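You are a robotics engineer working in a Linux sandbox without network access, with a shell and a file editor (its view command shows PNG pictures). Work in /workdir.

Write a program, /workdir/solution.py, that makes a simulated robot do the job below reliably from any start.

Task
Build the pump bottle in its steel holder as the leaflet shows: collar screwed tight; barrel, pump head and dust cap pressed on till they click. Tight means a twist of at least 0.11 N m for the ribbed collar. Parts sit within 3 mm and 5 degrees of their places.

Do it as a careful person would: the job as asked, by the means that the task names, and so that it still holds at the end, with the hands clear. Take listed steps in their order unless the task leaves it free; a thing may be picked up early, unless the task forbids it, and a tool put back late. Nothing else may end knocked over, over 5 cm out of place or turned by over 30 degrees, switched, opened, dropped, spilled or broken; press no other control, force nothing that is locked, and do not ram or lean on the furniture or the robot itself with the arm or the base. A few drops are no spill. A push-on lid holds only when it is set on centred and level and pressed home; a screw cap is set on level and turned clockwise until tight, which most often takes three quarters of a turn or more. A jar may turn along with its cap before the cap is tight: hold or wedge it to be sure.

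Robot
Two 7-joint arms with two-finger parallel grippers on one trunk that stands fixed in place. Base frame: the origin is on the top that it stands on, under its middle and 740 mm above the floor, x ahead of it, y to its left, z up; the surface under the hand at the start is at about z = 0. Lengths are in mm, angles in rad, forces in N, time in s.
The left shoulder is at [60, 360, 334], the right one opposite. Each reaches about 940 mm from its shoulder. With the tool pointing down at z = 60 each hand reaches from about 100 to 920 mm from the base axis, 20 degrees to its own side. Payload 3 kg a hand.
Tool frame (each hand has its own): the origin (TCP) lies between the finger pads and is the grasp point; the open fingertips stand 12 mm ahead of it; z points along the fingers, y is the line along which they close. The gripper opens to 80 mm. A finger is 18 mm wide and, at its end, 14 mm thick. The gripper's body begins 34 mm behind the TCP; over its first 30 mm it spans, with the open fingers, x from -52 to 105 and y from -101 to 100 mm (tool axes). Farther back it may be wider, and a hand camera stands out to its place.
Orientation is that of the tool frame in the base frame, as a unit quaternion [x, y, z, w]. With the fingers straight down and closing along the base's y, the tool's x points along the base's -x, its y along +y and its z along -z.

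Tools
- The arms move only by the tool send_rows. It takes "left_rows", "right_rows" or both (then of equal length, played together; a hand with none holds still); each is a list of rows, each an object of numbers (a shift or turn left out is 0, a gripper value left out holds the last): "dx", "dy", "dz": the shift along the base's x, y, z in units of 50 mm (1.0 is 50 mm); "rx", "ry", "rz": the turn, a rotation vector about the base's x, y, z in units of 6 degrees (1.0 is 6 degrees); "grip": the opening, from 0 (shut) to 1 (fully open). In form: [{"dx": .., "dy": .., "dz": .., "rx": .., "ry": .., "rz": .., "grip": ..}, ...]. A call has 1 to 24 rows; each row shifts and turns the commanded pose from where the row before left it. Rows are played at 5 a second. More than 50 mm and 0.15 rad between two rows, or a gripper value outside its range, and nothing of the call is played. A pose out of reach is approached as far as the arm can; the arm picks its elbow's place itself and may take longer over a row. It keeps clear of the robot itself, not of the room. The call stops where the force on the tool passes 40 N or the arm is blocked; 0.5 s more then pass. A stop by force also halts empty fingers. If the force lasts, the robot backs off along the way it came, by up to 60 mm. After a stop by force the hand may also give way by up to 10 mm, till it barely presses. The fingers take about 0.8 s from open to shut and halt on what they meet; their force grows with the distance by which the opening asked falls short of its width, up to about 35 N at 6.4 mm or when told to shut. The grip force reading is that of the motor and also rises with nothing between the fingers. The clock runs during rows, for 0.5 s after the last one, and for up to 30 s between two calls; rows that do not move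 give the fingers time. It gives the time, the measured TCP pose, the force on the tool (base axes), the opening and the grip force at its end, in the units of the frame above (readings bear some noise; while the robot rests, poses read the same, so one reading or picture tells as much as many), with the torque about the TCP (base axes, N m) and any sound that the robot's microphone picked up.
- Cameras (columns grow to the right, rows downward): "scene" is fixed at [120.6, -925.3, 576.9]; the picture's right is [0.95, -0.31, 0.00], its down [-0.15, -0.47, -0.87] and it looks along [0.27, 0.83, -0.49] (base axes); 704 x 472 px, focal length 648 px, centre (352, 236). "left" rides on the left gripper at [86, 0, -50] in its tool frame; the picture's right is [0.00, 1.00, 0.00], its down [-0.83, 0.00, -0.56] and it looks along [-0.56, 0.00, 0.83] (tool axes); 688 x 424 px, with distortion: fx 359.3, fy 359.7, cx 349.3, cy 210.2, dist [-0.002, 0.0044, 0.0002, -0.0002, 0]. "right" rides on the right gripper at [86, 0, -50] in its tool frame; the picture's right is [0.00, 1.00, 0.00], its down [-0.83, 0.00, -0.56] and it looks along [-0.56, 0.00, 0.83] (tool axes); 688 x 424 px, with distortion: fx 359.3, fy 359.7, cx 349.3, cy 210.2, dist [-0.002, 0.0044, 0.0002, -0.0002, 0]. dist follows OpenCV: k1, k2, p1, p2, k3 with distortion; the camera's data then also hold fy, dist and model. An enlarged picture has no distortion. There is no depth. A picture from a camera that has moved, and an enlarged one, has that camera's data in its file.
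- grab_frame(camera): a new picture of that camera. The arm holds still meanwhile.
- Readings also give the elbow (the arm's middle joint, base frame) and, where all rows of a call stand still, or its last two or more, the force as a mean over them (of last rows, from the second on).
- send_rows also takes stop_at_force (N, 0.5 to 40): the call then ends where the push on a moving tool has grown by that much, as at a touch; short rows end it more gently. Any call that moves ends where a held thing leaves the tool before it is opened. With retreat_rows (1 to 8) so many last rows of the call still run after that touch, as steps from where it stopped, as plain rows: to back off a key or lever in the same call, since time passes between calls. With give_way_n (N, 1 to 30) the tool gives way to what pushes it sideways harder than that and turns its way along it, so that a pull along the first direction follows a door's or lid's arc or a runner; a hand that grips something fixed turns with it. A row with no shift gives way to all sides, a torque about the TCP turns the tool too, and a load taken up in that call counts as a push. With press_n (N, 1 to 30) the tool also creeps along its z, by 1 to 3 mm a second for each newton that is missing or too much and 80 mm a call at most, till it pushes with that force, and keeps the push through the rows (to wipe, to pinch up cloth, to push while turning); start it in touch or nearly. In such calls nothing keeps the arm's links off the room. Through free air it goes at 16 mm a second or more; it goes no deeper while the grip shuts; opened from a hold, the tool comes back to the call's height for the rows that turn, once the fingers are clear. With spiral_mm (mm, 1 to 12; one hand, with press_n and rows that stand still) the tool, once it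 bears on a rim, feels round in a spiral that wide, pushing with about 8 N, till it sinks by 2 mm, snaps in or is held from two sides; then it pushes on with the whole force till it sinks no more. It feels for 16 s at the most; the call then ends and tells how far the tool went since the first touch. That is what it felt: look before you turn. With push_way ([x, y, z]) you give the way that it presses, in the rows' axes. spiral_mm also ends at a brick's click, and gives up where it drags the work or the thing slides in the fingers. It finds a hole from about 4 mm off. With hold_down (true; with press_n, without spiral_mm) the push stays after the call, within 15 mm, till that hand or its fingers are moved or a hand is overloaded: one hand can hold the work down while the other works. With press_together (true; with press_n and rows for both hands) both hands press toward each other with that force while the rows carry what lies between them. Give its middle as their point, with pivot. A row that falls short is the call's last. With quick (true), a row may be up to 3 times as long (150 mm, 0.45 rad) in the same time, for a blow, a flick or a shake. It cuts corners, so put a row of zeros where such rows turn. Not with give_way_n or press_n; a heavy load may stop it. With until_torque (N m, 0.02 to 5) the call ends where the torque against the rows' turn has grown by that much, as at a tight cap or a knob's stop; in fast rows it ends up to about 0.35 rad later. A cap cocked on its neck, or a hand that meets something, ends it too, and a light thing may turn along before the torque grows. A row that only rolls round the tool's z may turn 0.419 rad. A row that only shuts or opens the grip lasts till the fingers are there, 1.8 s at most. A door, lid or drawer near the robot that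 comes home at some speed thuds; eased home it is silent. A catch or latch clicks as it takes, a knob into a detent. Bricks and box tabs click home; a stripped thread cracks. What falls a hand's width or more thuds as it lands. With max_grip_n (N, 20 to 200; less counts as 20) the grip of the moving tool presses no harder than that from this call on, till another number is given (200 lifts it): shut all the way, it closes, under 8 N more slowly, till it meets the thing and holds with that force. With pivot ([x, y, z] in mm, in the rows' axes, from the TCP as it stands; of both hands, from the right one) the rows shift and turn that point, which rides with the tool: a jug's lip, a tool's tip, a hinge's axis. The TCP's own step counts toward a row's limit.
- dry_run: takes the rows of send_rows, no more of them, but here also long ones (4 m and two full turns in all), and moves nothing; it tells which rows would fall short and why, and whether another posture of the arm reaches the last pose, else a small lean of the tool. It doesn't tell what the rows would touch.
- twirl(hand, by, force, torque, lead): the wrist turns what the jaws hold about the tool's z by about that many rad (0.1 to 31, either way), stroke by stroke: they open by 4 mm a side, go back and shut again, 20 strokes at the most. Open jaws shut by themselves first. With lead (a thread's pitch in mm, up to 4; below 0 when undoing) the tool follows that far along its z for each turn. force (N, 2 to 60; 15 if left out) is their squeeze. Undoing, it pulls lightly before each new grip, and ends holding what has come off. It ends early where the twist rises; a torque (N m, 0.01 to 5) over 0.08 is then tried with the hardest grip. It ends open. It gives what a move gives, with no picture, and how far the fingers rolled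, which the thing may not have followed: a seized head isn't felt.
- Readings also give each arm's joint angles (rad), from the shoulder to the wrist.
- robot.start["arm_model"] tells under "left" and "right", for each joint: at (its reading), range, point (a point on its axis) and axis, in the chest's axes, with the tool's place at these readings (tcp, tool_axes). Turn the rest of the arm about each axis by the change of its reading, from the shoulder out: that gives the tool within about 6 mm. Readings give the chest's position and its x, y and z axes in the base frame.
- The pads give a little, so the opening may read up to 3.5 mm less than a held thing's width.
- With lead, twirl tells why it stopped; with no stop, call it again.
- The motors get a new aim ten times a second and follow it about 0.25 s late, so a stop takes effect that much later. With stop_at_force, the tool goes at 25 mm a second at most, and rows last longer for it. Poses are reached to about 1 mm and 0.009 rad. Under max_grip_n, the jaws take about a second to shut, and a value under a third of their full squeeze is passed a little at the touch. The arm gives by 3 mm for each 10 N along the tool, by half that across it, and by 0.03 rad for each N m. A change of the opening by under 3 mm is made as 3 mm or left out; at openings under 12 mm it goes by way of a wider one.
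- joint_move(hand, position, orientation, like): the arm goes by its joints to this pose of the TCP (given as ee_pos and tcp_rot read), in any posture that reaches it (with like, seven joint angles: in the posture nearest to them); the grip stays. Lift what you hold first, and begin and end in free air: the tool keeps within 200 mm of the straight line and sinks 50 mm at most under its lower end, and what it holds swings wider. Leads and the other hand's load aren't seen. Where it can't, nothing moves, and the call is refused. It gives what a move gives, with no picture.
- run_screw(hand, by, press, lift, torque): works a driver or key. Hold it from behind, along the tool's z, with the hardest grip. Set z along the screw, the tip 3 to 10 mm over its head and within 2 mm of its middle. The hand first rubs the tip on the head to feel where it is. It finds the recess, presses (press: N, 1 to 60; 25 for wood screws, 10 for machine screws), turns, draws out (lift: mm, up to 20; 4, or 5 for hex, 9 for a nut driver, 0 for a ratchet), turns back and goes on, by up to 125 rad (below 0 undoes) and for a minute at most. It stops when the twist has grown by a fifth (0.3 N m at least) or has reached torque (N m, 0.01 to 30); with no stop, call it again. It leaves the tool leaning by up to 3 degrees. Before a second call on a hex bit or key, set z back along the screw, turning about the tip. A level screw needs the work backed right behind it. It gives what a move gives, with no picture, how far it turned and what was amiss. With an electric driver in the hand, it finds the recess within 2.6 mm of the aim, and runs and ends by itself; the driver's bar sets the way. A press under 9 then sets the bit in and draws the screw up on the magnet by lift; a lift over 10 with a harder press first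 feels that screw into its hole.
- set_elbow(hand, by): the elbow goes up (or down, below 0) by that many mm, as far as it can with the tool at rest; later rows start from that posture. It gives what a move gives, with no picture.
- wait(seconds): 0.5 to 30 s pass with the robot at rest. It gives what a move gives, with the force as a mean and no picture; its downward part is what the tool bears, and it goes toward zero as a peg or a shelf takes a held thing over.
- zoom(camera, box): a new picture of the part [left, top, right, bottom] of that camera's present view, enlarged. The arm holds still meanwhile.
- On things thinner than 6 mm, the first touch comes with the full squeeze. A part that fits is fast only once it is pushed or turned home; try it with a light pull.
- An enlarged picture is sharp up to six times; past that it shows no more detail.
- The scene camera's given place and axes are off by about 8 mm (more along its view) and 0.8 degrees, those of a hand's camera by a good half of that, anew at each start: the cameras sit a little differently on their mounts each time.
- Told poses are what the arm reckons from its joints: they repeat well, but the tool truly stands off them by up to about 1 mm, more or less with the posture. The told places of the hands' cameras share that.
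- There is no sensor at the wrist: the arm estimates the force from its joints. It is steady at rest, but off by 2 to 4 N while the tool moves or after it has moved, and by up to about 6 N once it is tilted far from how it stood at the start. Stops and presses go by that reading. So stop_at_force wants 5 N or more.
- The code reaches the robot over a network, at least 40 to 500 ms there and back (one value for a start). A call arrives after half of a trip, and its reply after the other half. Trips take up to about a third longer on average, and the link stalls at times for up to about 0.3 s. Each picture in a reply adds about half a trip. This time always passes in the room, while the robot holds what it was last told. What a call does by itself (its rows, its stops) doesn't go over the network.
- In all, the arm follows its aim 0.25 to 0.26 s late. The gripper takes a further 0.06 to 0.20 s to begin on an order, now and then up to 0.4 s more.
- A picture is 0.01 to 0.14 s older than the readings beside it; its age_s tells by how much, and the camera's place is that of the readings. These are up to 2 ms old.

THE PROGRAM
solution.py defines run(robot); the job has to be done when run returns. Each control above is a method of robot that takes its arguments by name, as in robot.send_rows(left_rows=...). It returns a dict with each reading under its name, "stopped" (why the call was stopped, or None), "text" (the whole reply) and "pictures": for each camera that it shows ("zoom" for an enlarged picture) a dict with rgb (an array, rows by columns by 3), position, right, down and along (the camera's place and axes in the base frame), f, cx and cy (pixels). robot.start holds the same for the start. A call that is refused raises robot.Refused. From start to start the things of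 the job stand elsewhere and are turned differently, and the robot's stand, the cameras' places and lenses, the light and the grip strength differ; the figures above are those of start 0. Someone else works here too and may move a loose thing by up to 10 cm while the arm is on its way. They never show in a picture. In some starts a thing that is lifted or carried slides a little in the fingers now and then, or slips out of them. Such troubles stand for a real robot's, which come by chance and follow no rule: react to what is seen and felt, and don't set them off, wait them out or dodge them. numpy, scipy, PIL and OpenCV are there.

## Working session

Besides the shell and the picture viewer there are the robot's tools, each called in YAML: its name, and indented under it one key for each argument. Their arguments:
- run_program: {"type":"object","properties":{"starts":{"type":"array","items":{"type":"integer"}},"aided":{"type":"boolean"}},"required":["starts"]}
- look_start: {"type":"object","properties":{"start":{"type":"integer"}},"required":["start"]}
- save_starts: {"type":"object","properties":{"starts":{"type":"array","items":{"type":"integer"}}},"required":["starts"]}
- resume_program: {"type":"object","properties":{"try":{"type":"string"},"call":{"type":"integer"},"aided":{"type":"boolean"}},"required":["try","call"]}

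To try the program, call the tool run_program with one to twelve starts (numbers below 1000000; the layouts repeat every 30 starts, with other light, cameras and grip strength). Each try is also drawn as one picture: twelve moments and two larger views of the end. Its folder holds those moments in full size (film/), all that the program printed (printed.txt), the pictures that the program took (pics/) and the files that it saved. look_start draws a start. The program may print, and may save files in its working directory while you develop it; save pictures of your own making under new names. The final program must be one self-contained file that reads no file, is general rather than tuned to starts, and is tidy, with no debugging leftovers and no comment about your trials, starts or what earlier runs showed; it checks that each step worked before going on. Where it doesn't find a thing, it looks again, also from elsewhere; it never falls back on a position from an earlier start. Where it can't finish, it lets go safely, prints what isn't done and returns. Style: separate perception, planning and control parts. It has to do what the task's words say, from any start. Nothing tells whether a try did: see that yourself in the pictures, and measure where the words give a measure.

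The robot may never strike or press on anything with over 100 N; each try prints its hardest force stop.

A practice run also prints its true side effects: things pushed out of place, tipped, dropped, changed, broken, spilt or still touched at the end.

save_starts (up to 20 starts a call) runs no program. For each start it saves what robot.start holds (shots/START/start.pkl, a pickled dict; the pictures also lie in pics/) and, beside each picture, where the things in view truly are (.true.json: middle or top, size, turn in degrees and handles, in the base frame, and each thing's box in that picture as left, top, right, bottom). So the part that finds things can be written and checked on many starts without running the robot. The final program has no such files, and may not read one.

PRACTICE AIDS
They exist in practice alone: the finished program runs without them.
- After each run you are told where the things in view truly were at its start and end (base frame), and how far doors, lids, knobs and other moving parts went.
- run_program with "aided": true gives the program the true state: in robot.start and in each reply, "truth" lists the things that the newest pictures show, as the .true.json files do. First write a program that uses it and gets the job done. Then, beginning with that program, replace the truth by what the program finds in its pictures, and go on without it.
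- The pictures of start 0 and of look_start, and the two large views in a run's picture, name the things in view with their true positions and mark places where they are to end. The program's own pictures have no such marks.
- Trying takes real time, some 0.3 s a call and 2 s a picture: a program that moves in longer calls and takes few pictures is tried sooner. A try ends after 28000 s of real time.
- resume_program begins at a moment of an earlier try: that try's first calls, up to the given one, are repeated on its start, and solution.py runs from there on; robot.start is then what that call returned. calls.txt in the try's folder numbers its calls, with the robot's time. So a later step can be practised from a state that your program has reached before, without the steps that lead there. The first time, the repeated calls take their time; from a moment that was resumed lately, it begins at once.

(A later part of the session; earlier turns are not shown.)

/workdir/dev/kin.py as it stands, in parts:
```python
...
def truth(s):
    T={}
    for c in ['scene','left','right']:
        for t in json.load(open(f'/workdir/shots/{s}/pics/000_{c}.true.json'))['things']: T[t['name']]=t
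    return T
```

```bash
cd /workdir/dev; time python t_survey.py 2>&1 | tail -30; cat /workdir/solution.py
```

```text
30/ [-0.01 -0.04] [ 1.75  7.13 -1.98] [-0.28  0.19  0.13] 383 board [0. 0.] [279. 134.] leaf [-98.65  19.3 ] [-0.87 -0.    0.5 ] 201
   7690 spots 0.7 16.4 s | hold 0.54 e1.2 l0 | foot 0.49 e11.6 l179 | pist 0.54 e0.5 l2 | coll 0.26 e0.3 l1 | head 0.50 e1.3 l1 | ring 0.22 e0.0 l1 | pump 0.42 e1.0 l2 | barr 0.24 e1.5 l91 y1 | cap 0.24 e237.6 l76 
32/ [-0.01 -0.02] [6.53 0.43 3.45] [ 0.13 -0.14  0.43] 410 board [-0. -0.] [279. 134.] leaf [-96.52  -1.19] [-0.87 -0.    0.5 ] 204
   5488 spots 0.6 14.2 s | hold 0.55 e3.0 l0 | foot 0.47 e13.7 l178 | pist 0.49 e3.2 l28 | coll 0.25 e2.4 l2 | head 0.49 e2.9 l2 | ring 0.22 e0.0 l3 | pump 0.46 e2.8 l3 | barr 0.20 e290.9 l78 y-78 | cap 0.29 e4.9 l3 
33/ [-0.02  0.  ] [-1.18 -3.46 11.44] [-0.22 -0.06 -0.06] 410 board [1. 0.] [279. 135.] leaf [-97.09  16.29] [-0.87 -0.    0.49] 207
   6934 spots 0.7 15.5 s | hold 0.55 e1.5 l0 | foot 0.53 e12.5 l179 | pist 0.50 e1.0 l5 | coll 0.22 e1.1 l3 | head 0.52 e2.4 l2 | ring 0.27 e0.0 l4 | pump 0.41 e1.3 l0 | barr 0.24 e1.2 l89 y-2 | cap 0.23 e353.6 l74 
35/ [ 0.02 -0.03] [-0.99  3.75  0.21] [-0.15  0.19  0.16] 461 board [1. 0.] [279. 135.] leaf [-98.35  -3.7 ] [-0.87 -0.    0.5 ] 236
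   7415 spots 0.7 16.5 s | hold 0.55 e1.1 l0 | foot 0.52 e11.3 l178 | pist 0.50 e0.5 l3 | coll 0.18 e4.4 l162 | head 0.47 e1.8 l2 | ring 0.18 e0.0 l25 | pump 0.42 e0.8 l3 | barr 0.20 e1.5 l89 y0 | cap 0.18 e335.8 l82 
37/ [-0.05  0.02] [-1.16  4.15 -3.02] [ 0.14  0.12 -0.62] 332 board [2. 3.] [278. 134.] leaf [-95.53  10.91] [-0.87  0.    0.49] 201
   6748 spots 0.6 15.1 s | hold 0.50 e3.8 l1 | foot 0.51 e13.3 l178 | pist 0.55 e2.5 l3 | coll 0.24 e3.1 l1 | head 0.50 e2.1 l1 | ring 0.23 e0.0 l4 | pump 0.44 e3.4 l4 | barr 0.22 e272.4 l77 y-168 | cap 0.27 e4.4 l2 
39/ [-0.    0.04] [-0.91  0.83  5.45] [-0.22 -0.01  0.14] 395 board [-1. -2.] [279. 135.] leaf [-99.34  22.14] [-0.86  0.    0.5 ] 214
   5990 spots 0.6 14.0 s | hold 0.55 e1.4 l0 | foot 0.52 e11.9 l178 | pist 0.50 e1.2 l3 | coll 0.27 e1.3 l0 | head 0.49 e0.6 l1 | ring 0.26 e0.0 l3 | pump 0.44 e1.4 l3 | barr 0.21 e1.9 l90 y1 | cap 0.26 e336.2 l76 
41/ [-0.   -0.03] [-2.56 -1.95 -1.42] [-0.05 -0.33  0.29] 687 board [0. 2.] [279. 134.] leaf [-98.79  -3.96] [-0.87 -0.    0.5 ] 225
   6508 spots 0.7 15.2 s | hold 0.53 e1.5 l0 | foot 0.51 e11.3 l177 | pist 0.52 e1.3 l5 | coll 0.23 e4.6 l166 | head 0.50 e2.8 l1 | ring 0.21 e0.0 l3 | pump 0.41 e1.6 l0 | barr 0.17 e3.6 l91 y1 | cap 0.28 e229.0 l70 
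43/ [ 0.01 -0.04] [-1.75 -5.45 -4.12] [-0.05  0.1  -0.07] 552 board [1. 1.] [278. 135.] leaf [-97.71   4.7 ] [-0.87 -0.02  0.5 ] 237
   9683 spots 0.7 18.8 s | hold 0.50 e2.6 l0 | foot 0.52 e11.9 l176 | pist 0.51 e0.8 l7 | coll 0.25 e1.9 l0 | head 0.50 e3.0 l2 | ring 0.20 e0.0 l2 | pump 0.40 e2.0 l4 | barr 0.20 e1.9 l89 y13 | cap 0.20 e2.2 l3 
48/ [-0.   -0.03] [-2.14  2.06  6.85] [-0.41 -0.14  0.03] 315 board [0. 1.] [278. 134.] leaf [-98.74  -8.59] [-0.87 -0.01  0.5 ] 211
   5298 spots 0.6 13.7 s | hold 0.55 e1.4 l0 | foot 0.50 e12.1 l179 | pist 0.36 e5.0 l28 | coll 0.24 e0.7 l1 | head 0.50 e2.5 l0 | ring 0.21 e0.0 l4 | pump 0.42 e1.1 l2 | barr 0.20 e2.6 l90 y5 | cap 0.34 e220.0 l70 
50/ [ 0.01 -0.02] [-5.4   2.35  4.87] [ 0.41 -0.37  0.18] 497 board [0. 1.] [278. 134.] leaf [-98.21  14.66] [-0.86 -0.01  0.5 ] 209
   5893 spots 0.7 13.4 s | hold 0.49 e2.5 l0 | foot 0.49 e13.1 l178 | pist 0.48 e1.8 l8 | coll 0.23 e2.2 l9 | head 0.48 e2.4 l2 | ring 0.22 e0.0 l2 | pump 0.37 e1.7 l3 | barr 0.19 e2.5 l90 y-19 | cap 0.27 e233.5 l73 
55/ [-0.06  0.02] [-2.13 -0.55  0.44] [ 0.41 -0.47  0.24] 707 board [-1.  0.] [279. 135.] leaf [-98.98   3.7 ] [-0.87 -0.    0.49] 201
   6183 spots 0.6 13.6 s | hold 0.55 e1.6 l1 | foot 0.46 e11.2 l174 | pist 0.47 e0.8 l29 | coll 0.19 e1.3 l3 | head 0.53 e1.4 l3 | ring 0.27 e0.0 l3 | pump 0.45 e1.0 l3 | barr 0.22 e305.1 l93 y72 | cap 0.28 e415.8 l94 
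56/ [ 0.01 -0.02] [-2.44 -3.21 -3.62] [ 0.25 -0.05  0.06] 585 board [1.1  0.62] [279.05 135.33] leaf [-98.34 -12.6 ] [-0.86  0.01  0.5 ] 219
   5621 spots 0.7 13.1 s | hold 0.54 e1.8 l0 | foot 0.51 e12.1 l178 | pist 0.48 e1.1 l2 | coll 0.18 e1.8 l2 | head 0.47 e2.2 l4 | ring 0.24 e0.0 l2 | pump 0.42 e1.2 l3 | barr 0.21 e498.7 l73 y42 | cap 0.21 e2.7 l4 
import numpy as np, pickle, json
from scipy.spatial.transform import Rotation as Rot
from PIL import Image
def down(yaw=0.0):
    return Rot.from_euler('z',yaw).as_matrix()@np.diag([-1.,1,-1])
class R:
    def __init__(s,robot):
        s.r=robot; s.last=robot.start; s.cmd={}
        for h in('left','right'): s.sync(h)
    def pose(s,h): return np.array(s.last[h+'_ee_pos']),Rot.from_quat(s.last[h+'_tcp_rot']).as_matrix()
    def sync(s,h): s.cmd[h]=s.pose(h)
    def move(s,h,p,Rm=None,grip=None,step=40,ang=0.13,**kw):
        p0,R0=s.pose(h)
        if Rm is None: Rm=R0
        d=np.array(p,float)-p0; rv=Rot.from_matrix(Rm@R0.T).as_rotvec()
        n=max(1,int(np.ceil(max(np.linalg.norm(d)/step,np.linalg.norm(rv)/ang))))
        row=dict(zip(('dx','dy','dz'),(d/n/50).tolist())); row.update(zip(('rx','ry','rz'),(np.degrees(rv)/n/6).tolist()))
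        if grip is not None: row['grip']=grip
        while n>0:
            k=min(n,24); n-=k
            s.last=s.r.send_rows(**{h+'_rows':[row]*k},**kw)
            if s.last['stopped']: print('STOP',s.last['stopped']); break
        return s.last
    def pic(s,cam,name,box=None):
        o=s.r.grab_frame(camera=cam) if box is None else s.r.zoom(camera=cam,box=[int(b) for b in box])
        p=o['pictures'][cam if box is None else 'zoom']
        Image.fromarray(p['rgb']).save(name+'.png')
        pickle.dump(o,open(name+'.pkl','wb'))
        return p
def proj(p,X):
    d=np.array(X,float)-p['position']; z=d@p['along']
    return np.array([p['cx']+p['f']*(d@p['right'])/z,p['cy']+p['f']*(d@p['down'])/z])
np.set_printoptions(precision=2,suppress=True,linewidth=200)
def ori(yaw,tilt=0):
    return Rot.from_euler('z',np.radians(yaw)).as_matrix()@Rot.from_euler('y',np.radians(tilt)).as_matrix()@down()
def look(c,yaw,tilt,dist):
    Rm=ori(yaw,tilt)
    al=Rm@np.array([-0.5615,0,0.8274]); cam=np.array(c)-al*dist
    return cam-Rm@np.array([86,0,-50.]),Rm
def zoomat(r,h,name,c,half):
    P,Q=r.pose(h); cam=P+Q@np.array([86,0,-50.])
    p=dict(position=cam,right=Q@[0,1,0],down=Q@[-0.8274,0,-0.5615],along=Q@[-0.5615,0,0.8274],f=359.3,cx=349.3,cy=210.2)
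    u=proj(p,c); s=half*359.3/((np.array(c)-cam)@p['along'])
    pickle.dump(r.last,open(name+'_state.pkl','wb'))
    return r.pic(h,name,[max(0,u[0]-s*1.6),max(0,u[1]-s),min(688,u[0]+s*1.6),min(424,u[1]+s)])
def grip(r,h,g,**kw):
    r.last=r.r.send_rows(**{h+'_rows':[{'grip':g/80}]},**kw); return r.last
def show(r,tag,h='left'):
    p,Rm=r.pose(h); L=r.last
    print(tag,L['clock'],p,'F',L[h+'_force'],'T',L[h+'_torque'],'op',L[h+'_opening'],L[h+'_grip_force'],L['stopped'],[k+': '+str(v) for k,v in L.items() if not k.startswith(('left','right','chest','clock','stopped','text','pictures','truth','arm_model'))])
def tru(r,name,cam='left'):
    o=r.r.grab_frame(camera=cam)
    for t in o['truth']:
        if name in t['name']: return t
def fine(r,h,p,Rm=None,tol=0.45):
    for i in range(5):
        r.move(h,p,Rm)
        if np.linalg.norm((r.pose(h)[0]-p)[:2])<tol: break
def rows(r,h,rs,**kw):
    r.last=r.r.send_rows(**{h+'_rows':rs},**kw); return r.last
def sidepic(r,name,c,half=45):
    u=proj(r.r.start['pictures']['scene'],c); r.pic('scene',name,[u[0]-half,u[1]-half*.67,u[0]+half,u[1]+half*.67])
def run(robot):
    r=R(robot); data=[]
    def shot(cam='left',box=None):
        o=robot.grab_frame(camera=cam) if box is None else robot.zoom(camera=cam,box=box)
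        data.append(dict(pic=o['pictures'][cam if box is None else 'zoom'],truth=o.get('truth'),state={k:v for k,v in r.last.items() if k not in('pictures','arm_model')},cam=cam))
        return o
    r.move('right',[400,-750,400],ori(-45))
    r.move('left',[330,-170,480],ori(0,25)); T={t['name']:t for t in shot()['truth']+robot.start['truth']}
    B=np.array(T['pump kit board']['centre'],float) if 'pump kit board' in T else np.mean([t['centre'] for n,t in T.items() if 'leaf' not in n],0); B[2]=9
    for dy,yaw,tilt,dist in [(150,0,15,400),(-130,0,15,400),(-150,-80,0,400),(80,-90,30,400),(150,-170,15,430),(-110,-150,10,430)]:
        p,Rm=look(B+[0,dy,0],yaw,tilt,dist); r.move('left',p,Rm); shot()
    pickle.dump(data,open('survey.pkl','wb'))
real	3m9.633s
user	4m41.588s
sys	0m2.995s
```

View /workdir/start0/pics/000_scene.png

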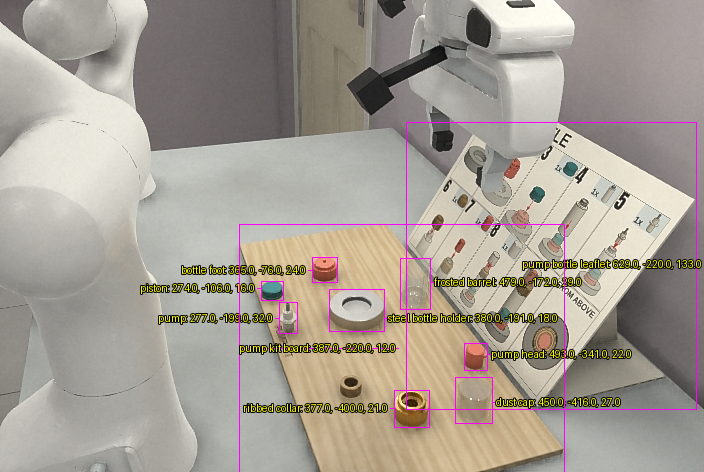

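View /tmp/m.png

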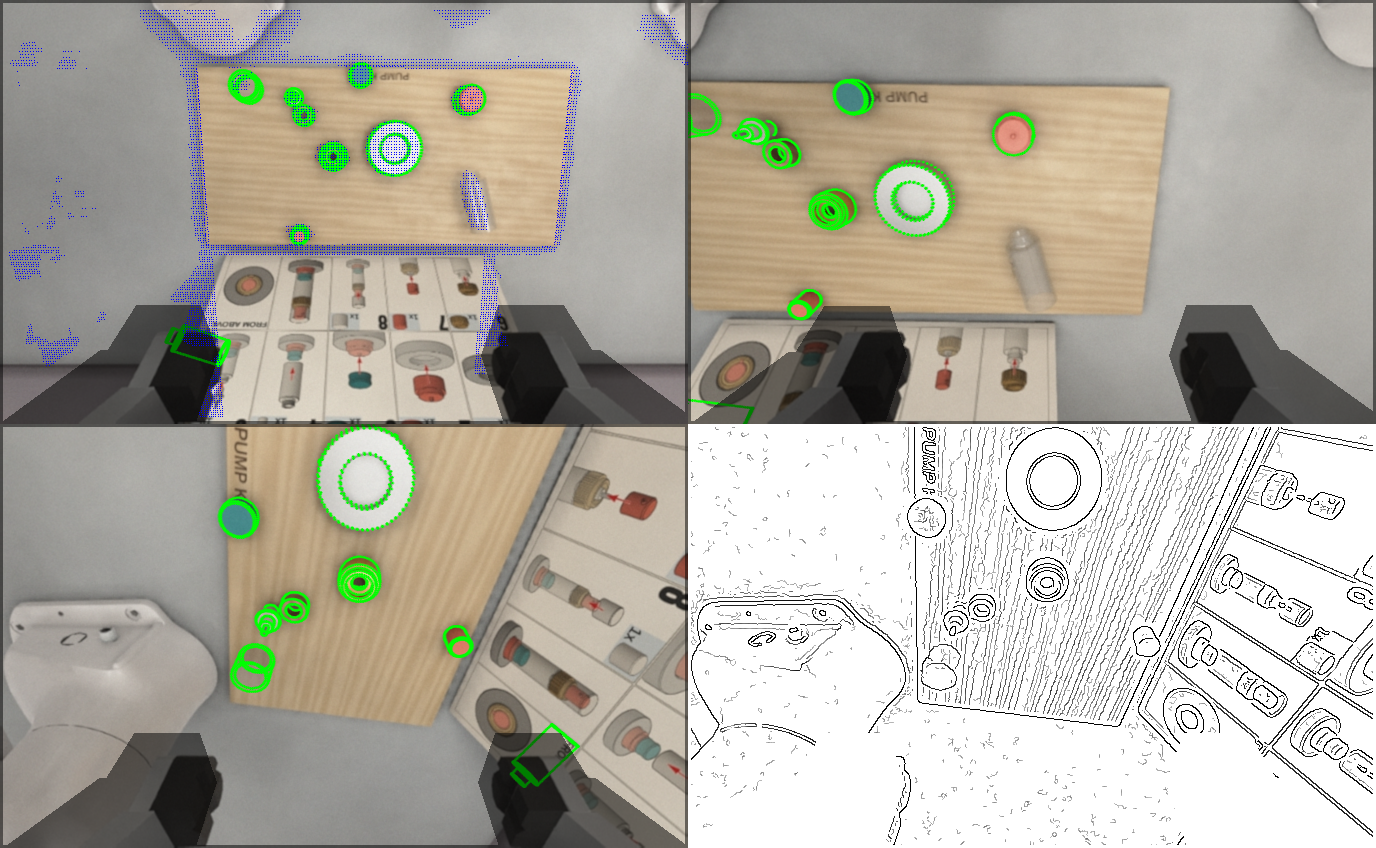

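```bash
cd /workdir; ls runs/004_start0 runs/007_start22 runs/012_start5 runs/013_start22 runs/020_start22 runs/021_start22 | grep -v pkl | tr '\n' ' '; cat dev/mont.py
```

```text
runs/004_start0: bottle_foot.png bottle_foot_s.png bottle_foot_z.png calls.txt dust_cap.png dust_cap_s.png dust_cap_z.png film film.png frosted_barrel.png frosted_barrel_s.png frosted_barrel_z.png leaf.png leaf0.png leaf1.png leaf2.png leaf3.png leaf4.png leaf5.png over.png pics piston.png piston_s.png piston_z.png printed.txt pump.png pump_head.png pump_head_s.png pump_head_z.png pump_s.png pump_z.png ribbed_collar.png ribbed_collar_s.png ribbed_collar_z.png solution.py steel_bottle_holder.png steel_bottle_holder_s.png steel_bottle_holder_z.png  runs/007_start22: barrel_0.png barrel_1.png barrel_hand.png calls.txt cap_0.png cap_1.png cap_hand.png collar_0.png collar_1.png collar_hand.png film film.png foot_0.png foot_1.png foot_hand.png head_0.png head_1.png head_hand.png pics piston_0.png piston_1.png piston_hand.png printed.txt pump_0.png pump_1.png pump_hand.png solution.py  runs/012_start5: calls.txt cap_0.png cap_1.png cap_hand.png collar_0.png collar_1.png collar_hand.png film film.png head_0.png head_1.png head_hand.png pics printed.txt solution.py  runs/013_start22: barrel_hover.png barrel_press.png barrel_touch.png calls.txt collar_hover.png collar_press.png collar_touch.png film film.png foot_hover.png foot_press.png foot_touch.png pics piston_hover.png piston_press.png piston_touch.png printed.txt pump_hover.png pump_press.png pump_touch.png solution.py  runs/020_start22: calls.txt cap_done.png cap_doneL.png cap_hover.png cap_hoverR.png cap_press.png cap_see.png cap_see2.png cap_touch.png film film.png head_done.png head_doneL.png head_hover.png head_hoverR.png head_press.png head_see.png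 head_see2.png head_touch.png pics printed.txt solution.py  runs/021_start22: calls.txt cap_done.png cap_doneL.png cap_hover.png cap_hoverR.png cap_press.png cap_see2.png cap_touch.png film film.png pics printed.txt solution.py import sys
from PIL import Image
def mont(files,out,cols=2,rot=0,scale=1.0):
    ims=[Image.open(f).convert('RGB').rotate(rot) for f in files]
    if scale!=1: ims=[i.resize((int(i.width*scale),int(i.height*scale)),Image.LANCZOS) for i in ims]
    w=max(i.width for i in ims);h=max(i.height for i in ims)
    M=Image.new('RGB',(w*cols,h*((len(ims)+cols-1)//cols)))
    for k,i in enumerate(ims): M.paste(i,((k%cols)*w,(k//cols)*h))
    M.save(out)
if __name__=='__main__':
    mont(sys.argv[5:],sys.argv[1],int(sys.argv[2]),int(sys.argv[3]),float(sys.argv[4]))
```

```bash
cd /workdir/runs/004_start0; python ../../dev/mont.py /tmp/m.png 4 180 0.5 bottle_foot_s.png piston_s.png pump_s.png ribbed_collar_s.png pump_head_s.png dust_cap_s.png frosted_barrel_s.png steel_bottle_holder_s.png bottle_foot_z.png piston_z.png pump_z.png ribbed_collar_z.png pump_head_z.png dust_cap_z.png frosted_barrel_z.png steel_bottle_holder_z.png
cd /workdir/dev; cat > /tmp/st.py <<'E'
import sys; sys.path.insert(0,'/workdir/dev')
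from kin import *
import os
for s in range(30):
    T=truth(s)
    if s==0:
        for n,t in T.items(): print(n,t['centre'],t.get('size'),t.get('yaw'))
    H=np.array(T['steel bottle holder']['centre']); L=T['pump bottle leaflet']['centre']
    o='%2d H(%d,%d) leaf %3d |'%(s,H[0],H[1],L[0]-98-H[0])
    for n in ['pump','ribbed collar','pump head','dust cap']:
        o+=' %4d'%(np.linalg.norm((T[n]['centre']-H)[:2]) if n in T else -1)
    b=T.get('frosted barrel')
    if b: o+=' | barrel z%d yaw %4d to leaf %3d  dy %4d'%(b['centre'][2],b['yaw'],L[0]-98-b['centre'][0],b['centre'][1]-L[1])
    o+=' | minleaf %d'%min(L[0]-98-t['centre'][0] for n,t in T.items() if n.split()[-1] not in('leaflet','barrel','board'))
    print(o)
E
python /tmp/st.py
```

```text
steel bottle holder [380.0, -191.0, 18.0] [80.0, 80.0, 18.0] 132.0
bottle foot [365.0, -76.0, 24.0] [40.0, 40.0, 29.0] -77.0
piston [274.0, -106.0, 16.0] [32.0, 32.0, 14.0] -143.0
pump [277.0, -199.0, 32.0] [24.0, 24.0, 46.0] 29.0
frosted barrel [479.0, -172.0, 29.0] [40.0, 40.0, 90.0] -118.0
ribbed collar [377.0, -400.0, 21.0] [40.0, 40.0, 24.0] 16.0
pump head [493.0, -341.0, 22.0] [24.0, 27.0, 26.0] 38.0
dust cap [450.0, -416.0, 27.0] [40.0, 40.0, 36.0] 78.0
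pump bottle leaflet [629.0, -220.0, 133.0] [420.0, 193.0, 265.0] -90.0
pump kit board [387.0, -220.0, 12.0] [560.0, 270.0, 23.0] -90.0
 0 H(380,-191) leaf 151 |  103  209  187  235 | barrel z29 yaw -118 to leaf  52  dy   48 | minleaf 38
 1 H(281,-227) leaf 150 |   89  193  174  199 | barrel z29 yaw  -85 to leaf  96  dy  104 | minleaf 32
 2 H(323,-107) leaf 208 |  176  209  224  115 | barrel z29 yaw  177 to leaf  43  dy    8 | minleaf 31
 3 H(363,-269) leaf 168 |  184  119  114  118 | barrel z29 yaw   40 to leaf  48  dy  -49 | minleaf 120
 4 H(316,-143) leaf 215 |   99  147  186  221 | barrel z29 yaw   42 to leaf  98  dy   -3 | minleaf 60
 5 H(278,-15) leaf 153 |  265  138  104  271 | barrel z29 yaw  -56 to leaf  97  dy  -68 | minleaf 52
 6 H(216,-156) leaf 215 |  152  157  140  224 | barrel z29 yaw -163 to leaf 120  dy   99 | minleaf 51
 7 H(289,-202) leaf 242 |  172  221  183  108 | barrel z54 yaw  -90 to leaf  94  dy  150 | minleaf 70
 8 H(316,-58) leaf 219 |  172  198  123  265 | barrel z29 yaw  116 to leaf 107  dy   71 | minleaf 60
 9 H(326,-225) leaf 211 |  196  204  137  103 | barrel z29 yaw -157 to leaf 135  dy  134 | minleaf 74
10 H(267,-81) leaf 164 |  191  213  172  117 | barrel z29 yaw    7 to leaf  48  dy  117 | minleaf 60
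11 H(283,-242) leaf 198 |  131  185  164  219 | barrel z29 yaw  -10 to leaf  78  dy   17 | minleaf 34
12 H(272,-275) leaf 209 |  156  175  127  221 | barrel z29 yaw -174 to leaf 118  dy  112 | minleaf 54
13 H(282,-297) leaf 253 |  183  143  134  116 | barrel z29 yaw -100 to leaf  90  dy  130 | minleaf 108
14 H(187,-78) leaf 244 |  285  212  134  264 | barrel z29 yaw  -30 to leaf  56  dy  -33 | minleaf 110
15 H(316,-230) leaf 220 |   87  222  250  275 | barrel z29 yaw -113 to leaf  57  dy  -31 | minleaf 62
16 H(180,-223) leaf 256 |   89   85  304  181 | barrel z29 yaw  176 to leaf  95  dy  -79 | minleaf 34
17 H(230,-189) leaf 251 |   93  100  263  128 | barrel z29 yaw -106 to leaf  80  dy   96 | minleaf 35
18 H(377,-140) leaf 154 |  173  200  168  235 | barrel z29 yaw  168 to leaf 119  dy  120 | minleaf 38
19 H(288,-188) leaf 243 |  153  110  225  195 | barrel z29 yaw  147 to leaf  53  dy  -64 | minleaf 92
20 H(233,-206) leaf 250 |  139  153  187  232 | barrel z29 yaw   66 to leaf 127  dy  180 | minleaf 67
21 H(234,-117) leaf 247 |   84  252  269  110 | barrel z29 yaw  180 to leaf 146  dy  149 | minleaf 59
22 H(247,-120) leaf 184 |   81   93  125  199 | barrel z54 yaw  -90 to leaf  94  dy  150 | minleaf 94
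23 H(230,-200) leaf 254 |  121  200  195  257 | barrel z29 yaw  -12 to leaf  49  dy  155 | minleaf 38
24 H(283,-122) leaf 248 |   96  201  144  241 | barrel z29 yaw  179 to leaf  84  dy   55 | minleaf 33
25 H(310,-282) leaf 221 |  123  113  214  266 | barrel z29 yaw -156 to leaf  50  dy  -14 | minleaf 67
26 H(267,-105) leaf 166 |  163   91  196  231 | barrel z29 yaw -165 to leaf  88  dy  180 | minleaf 35
27 H(347,-278) leaf 184 |  131  147  111  136 | barrel z29 yaw -176 to leaf  42  dy   59 | minleaf 107
28 H(327,-135) leaf 204 |  180  161  170  168 | barrel z29 yaw -100 to leaf  74  dy  125 | minleaf 38
29 H(291,-207) leaf 241 |  168  105  167  280 | barrel z29 yaw  -27 to leaf  46  dy  -41 | minleaf 51
```

View /tmp/m.png

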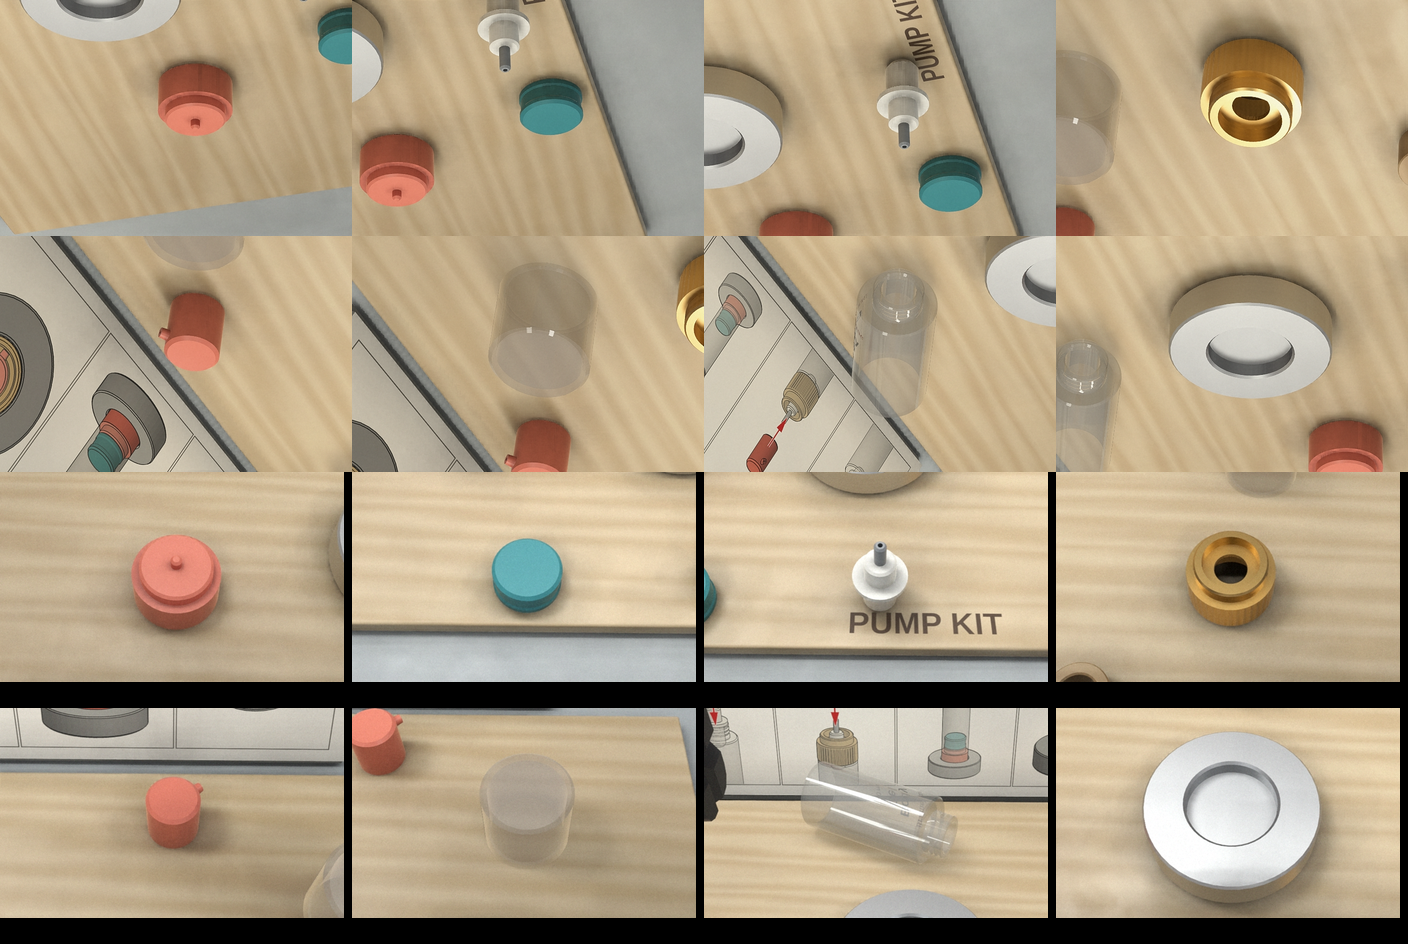

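```bash
cd /workdir; python -c "
import pickle,numpy as np
np.set_printoptions(precision=3,suppress=True,linewidth=200)
s=pickle.load(open('shots/0/start.pkl','rb'))
print([k for k in s])
for h in('left','right'):
    m=s['arm_model'][h]
    for k,v in m.items(): print(h,k,np.array(v).tolist())
print({k:(v if k!='rgb' else v.shape) for k,v in s['pictures']['left'].items()})
import glob
for i in range(0,30,3):
    s=pickle.load(open(f'shots/{i}/start.pkl','rb')); print(i,s['left_ee_pos'],s['right_ee_pos'],s['chest position'],s['left_joint angles'],s['right_joint angles'])
"; cat runs/021_start22/printed.txt | head -30; tail -5 runs/021_start22/calls.txt; grep -h -i "reach\|short" runs/*/printed.txt | cut -c1-400 | head -8
```

```text
['stopped', 'text', 'clock', 'left_ee_pos', 'left_tcp_rot', 'left_force', 'left_torque', 'left_opening', 'left_grip_force', 'left_joint angles', 'left_elbow', 'right_ee_pos', 'right_tcp_rot', 'right_force', 'right_torque', 'right_opening', 'right_grip_force', 'right_joint angles', 'right_elbow', 'chest position', 'chest axes', 'pictures', 'arm_model']
left at [0.64507, 0.30997, 0.07034, 1.60815, -0.02286, 1.22435, 0.72012]
left range [[-2.86234, 2.86234], [-1.72788, 1.72788], [-2.86234, 2.86234], [0.10472, 3.03687], [-2.86234, 2.86234], [-0.57596, 3.12414], [-3.64774, 2.07694]]
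left point [[60.0, 360.0, 0.0], [60.0, 360.0, 0.0], [137.0, 302.0, 301.0], [196.1, 250.3, 275.9], [490.0, -4.9, 223.0], [490.0, -4.9, 223.0], [556.2, -62.9, 116.0]]
left axis [[0.0, 0.0, -1.0], [0.6013, 0.799, 0.0], [-0.2437, 0.1834, -0.9523], [0.6533, 0.7568, -0.0215], [-0.7072, 0.6201, 0.3397], [0.6594, 0.7518, 0.0001], [0.0, -0.0002, 1.0]]
left slides [False, False, False, False, False, False, False]
left tcp [556.2, -62.9, 16.0]
left tool_axes [[-1.0, -0.0001, 0.0], [-0.0001, 1.0, 0.0002], [0.0, 0.0002, -1.0]]
right at [-0.1953, -0.67073, -0.00698, 2.65046, -0.00471, 1.16204, -0.19914]
right range [[-2.86234, 2.86234], [-1.72788, 1.72788], [-2.86234, 2.86234], [0.10472, 3.03687], [-2.86234, 2.86234], [-0.57596, 3.12414], [-3.64774, 2.07694]]
right point [[60.0, -360.0, 0.0], [60.0, -360.0, 0.0], [-132.7, -321.9, 247.6], [-69.4, -335.0, 298.9], [308.1, -411.5, 221.9], [308.1, -411.5, 221.9], [394.3, -428.9, 114.8]]
right axis [[0.0, 0.0, 1.0], [0.194, 0.981, 0.0], [-0.6098, 0.1206, 0.7833], [0.1994, 0.9799, 0.0044], [0.8995, -0.1813, -0.3976], [0.1976, 0.9803, 0.0001], [-0.0002, 0.0002, -1.0]]
right slides [False, False, False, False, False, False, False]
right tcp [394.3, -428.8, 14.8]
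right tool_axes [[-1.0, -0.0002, 0.0002], [-0.0002, 1.0, 0.0002], [-0.0002, 0.0002, -1.0]]
{'position': array([470.4, -63. , 399.6]), 'right': array([ 0.   ,  1.   , -0.001]), 'down': array([0.827, 0.001, 0.561]), 'along': array([ 0.561, -0.001, -0.827]), 'f': 359.3, 'cx': 349.3, 'cy': 210.2, 'fy': 359.7, 'dist': array([-0.002,  0.004,  0.   , -0.   ,  0.   ]), 'model': 'radial', 'age_s': 0.024, 'rgb': (424, 688, 3)}
0 [556.2, -62.5, 349.9] [394.6, -428.9, 348.7] [0.1, -0.1, 334.1] [0.646, 0.311, 0.07, 1.607, -0.023, 1.223, 0.721] [-0.195, -0.67, -0.007, 2.651, -0.005, 1.162, -0.199]
3 [580.7, -1.2, 312.3] [394.0, -461.3, 342.6] [-0.0, -0.0, 333.8] [0.541, 0.276, 0.073, 1.754, -0.023, 1.112, 0.621] [-0.29, -0.639, -0.003, 2.646, -0.005, 1.134, -0.291]
6 [510.3, 96.3, 346.0] [461.1, -351.4, 307.6] [-0.1, -0.1, 334.1] [0.454, -0.086, 0.073, 2.133, 0.007, 1.094, 0.525] [0.01, -0.419, 0.009, 2.569, 0.005, 0.991, 0.016]
9 [572.1, 26.5, 290.1] [411.3, -470.6, 255.8] [-0.2, 0.0, 333.8] [0.513, 0.227, 0.068, 1.883, -0.017, 1.031, 0.59] [-0.344, -0.449, 0.04, 2.74, 0.023, 0.85, -0.323]
12 [552.5, -38.7, 256.7] [349.0, -498.9, 291.7] [-0.1, 0.0, 334.1] [0.602, 0.33, 0.087, 1.826, -0.031, 0.988, 0.702] [-0.524, -0.689, 0.077, 2.812, 0.058, 1.021, -0.494]
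15 [586.2, -46.2, 329.6] [382.0, -419.2, 298.7] [-0.1, 0.2, 333.9] [0.588, 0.363, 0.082, 1.583, -0.031, 1.196, 0.677] [-0.206, -0.674, 0.023, 2.784, 0.017, 1.031, -0.195]
18 [587.1, 120.8, 297.5] [482.1, -450.5, 334.1] [-0.1, -0.0, 334.0] [0.335, 0.126, 0.094, 2.002, -0.014, 1.016, 0.435] [-0.215, -0.349, 0.002, 2.438, 0.002, 1.054, -0.213]
21 [551.0, 19.5, 316.3] [505.0, -460.3, 355.5] [0.1, -0.1, 333.9] [0.515, 0.164, 0.098, 1.901, -0.017, 1.079, 0.62] [-0.232, -0.293, 0.009, 2.327, 0.003, 1.108, -0.225]
24 [567.3, 91.4, 302.5] [568.8, -334.5, 311.1] [0.1, 0.2, 334.0] [0.41, 0.106, 0.079, 2.014, -0.009, 1.021, 0.494] [0.0, -0.091, 0.049, 2.232, 0.005, 1.0, 0.045]
27 [609.7, 37.1, 285.9] [395.4, -486.8, 333.6] [-0.1, 0.1, 334.2] [0.452, 0.311, 0.087, 1.775, -0.03, 1.058, 0.552] [-0.36, -0.595, -0.002, 2.639, -0.002, 1.098, -0.358]
[1.082, -1.134, -1.25, 2.737, -0.415, 1.255, -1.62]
park 297.9 [ 249.9 -780.1  380.4] F [1.0, 2.1, 1.0] T [-0.17, 0.1, 0.03] op 59.8 0.0 None ['stops so far: 2, the hardest at 57 N']
[0.082, -0.653, -1.025, 2.231, -0.562, 1.33, 0.361]
cap 307.3 [ 270.6 -317.8   42. ] F [-0.3, 0.3, 1.0] T [-0.11, -0.09, 0.06] op 39.4 30.3 None ['stops so far: 2, the hardest at 57 N']
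hover 315.3 [ 247.7 -122.2  201.9] F [0.2, 0.1, 0.5] T [-0.08, -0.01, 0.25] op 39.4 31.1 None ['stops so far: 2, the hardest at 57 N']
touch 321.1 [ 248.1 -122.4  166.4] F [-1.2, 0.5, 1.9] T [-0.08, -0.19, -0.09] op 39.4 30.9 stopped in row 22 (left hand): the force on the tool changed by as much as was asked; the commanded pose now lies on the row's line, as far along as the tool got ['stops so far: 2, the hardest at 57 N']
   base at 133.4
       [('pump', [247.0, -122.0, 130.0], 47.0, 0, [107.0, 153.0]), ('collar', [248.0, -122.0, 127.0], 92.0, 0, [115.0, 139.0]), ('head', [248.0, -123.0, 150.0], 44.0, 1, [137.0, 163.0]), ('cap', [248.0, -122.0, 152.0], -117.0, 1, [134.0, 170.0])]
press5 324.4 [ 247.8 -122.4  166.2] F [-1.2, 0.4, 5.0] T [-0.08, -0.19, -0.07] op 39.4 30.5 None ['stops so far: 2, the hardest at 57 N']
   base at 133.2
       [('pump', [247.0, -122.0, 130.0], 47.0, 0, [107.0, 153.0]), ('collar', [248.0, -122.0, 127.0], 92.0, 0, [115.0, 139.0]), ('head', [248.0, -123.0, 150.0], 44.0, 1, [137.0, 163.0]), ('cap', [248.0, -122.0, 152.0], -117.0, 0, [134.0, 170.0])]
press10 327.4 [ 248.7 -123.2  165.9] F [-1.2, 0.6, 9.6] T [-0.21, -0.13, 0.06] op 39.4 30.7 None ['stops so far: 2, the hardest at 57 N']
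   base at 132.9
       [('pump', [248.0, -122.0, 130.0], 47.0, 0, [107.0, 153.0]), ('collar', [248.0, -123.0, 127.0], 92.0, 0, [115.0, 139.0]), ('head', [249.0, -124.0, 150.0], 44.0, 1, [136.0, 163.0]), ('cap', [249.0, -123.0, 152.0], -117.0, 0, [133.0, 170.0])]
press15 330.3 [ 248.7 -123.9  165.9] F [-0.7, 1.7, 14.3] T [-0.07, 0.13, 0.08] op 39.4 31.0 None ['stops so far: 2, the hardest at 57 N']
   base at 132.9
       [('pump', [248.0, -123.0, 130.0], 47.0, 1, [106.0, 153.0]), ('collar', [248.0, -123.0, 127.0], 92.0, 1, [114.0, 139.0]), ('head', [249.0, -125.0, 150.0], 44.0, 1, [136.0, 163.0]), ('cap', [249.0, -124.0, 151.0], -117.0, 1, [133.0, 169.0])]
press20 333.2 [ 248.7 -124.3  163.2] F [1.0, 2.4, 18.8] T [0.04, 0.15, 0.06] op 39.1 30.7 None ['heard: snap', 'stops so far: 2, the hardest at 57 N']
   base at 130.2
       [('pump', [248.0, -124.0, 130.0], 47.0, 1, [106.0, 153.0]), ('collar', [249.0, -124.0, 127.0], 92.0, 1, [114.0, 139.0]), ('head', [249.0, -125.0, 150.0], 44.0, 1, [136.0, 163.0]), ('cap', [249.0, -124.0, 150.0], -118.0, 1, [132.0, 169.0])]
press25 336.1 [ 249.3 -124.3  161.7] F [0.6, 2.8, 26.0] T [-0.04, 0.13, 0.03] op 39.4 31.2 None ['stops so far: 2, the hardest at 57 N']
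   base at 128.7
       [('pump', [248.0, -124.0, 129.0], 46.0, 1, [106.0, 153.0]), ('collar', [249.0, -124.0, 127.0], 91.0, 1, [114.0, 139.0]), ('head', [250.0, -125.0, 149.0], 43.0, 1, [136.0, 163.0]), ('cap', [249.0, -124.0, 150.0], -118.0, 1, [132.0, 169.0])]
press30 339.1 [ 249.3 -124.9  161.7] F [-0.1, 3.5, 29.7] T [-0.05, 0.07, 0.09] op 39.4 31.8 None ['stops so far: 2, the hardest at 57 N']
   base at 128.7
       [('pump', [249.0, -124.0, 129.0], 46.0, 1, [106.0, 153.0]), ('collar', [249.0, -124.0, 127.0], 91.0, 1, [114.0, 139.0]), ('head', [250.0, -126.0, 149.0], 43.0, 2, [136.0, 163.0]), ('cap', [249.0, -125.0, 150.0], -118.0, 1, [132.0, 169.0])]
relief 342.4 [ 247.8 -122.2  162.1] F [-0.2, 0.0, 2.2] T [-0.03, -0.17, -0.11] op 39.4 31.1 None ['stops so far: 2, the hardest at 57 N']
   base at 129.1
open 343.6 [ 247.9 -122.3  161.1] F [-1.2, 0.0, -0.9] T [0.02, -0.15, -0.08] op 52.4 0.0 None ['stops so far: 2, the hardest at 57 N']
       [('pump', [247.0, -122.0, 130.0], 46.0, 0, [107.0, 153.0]), ('collar', [247.0, -122.0, 127.0], 91.0, 0, [115.0, 139.0]), ('head', [248.0, -123.0, 150.0], 43.0, 0, [137.0, 163.0]), ('cap', [247.0, -122.0, 151.0], -118.0, 0, [133.0, 169.0])]
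247 343.6 s send_rows
248 345.1 s send_rows
249 345.2 s grab_frame
250 345.5 s zoom
251 345.9 s zoom
{'stopped': None, 'text': 'right hand would fall short: row 1 (row 1: joint 4 at its end (1 is at the shoulder); short by 215.0 mm and 0.0 rad; no clear posture reaches the last pose from here)', 'right hand would fall short': 'row 1 (row 1: joint 4 at its end (1 is at the shoulder); short by 215.0 mm and 0.0 rad; no clear posture reaches the last pose from here)', 'pictures': {}}
{'stopped': None, 'text': 'every row is in reach', 'every row is in reach': '', 'pictures': {}}
{'stopped': None, 'text': 'right hand would fall short: row 2 (row 2: joint 4, 7 at its end (1 is at the shoulder); short by 1.0 mm and 2.461 rad; another posture of the arm reaches the last pose)', 'right hand would fall short': 'row 2 (row 2: joint 4, 7 at its end (1 is at the shoulder); short by 1.0 mm and 2.461 rad; another posture of the arm reaches the last pose)', 'pictures': {}}
```

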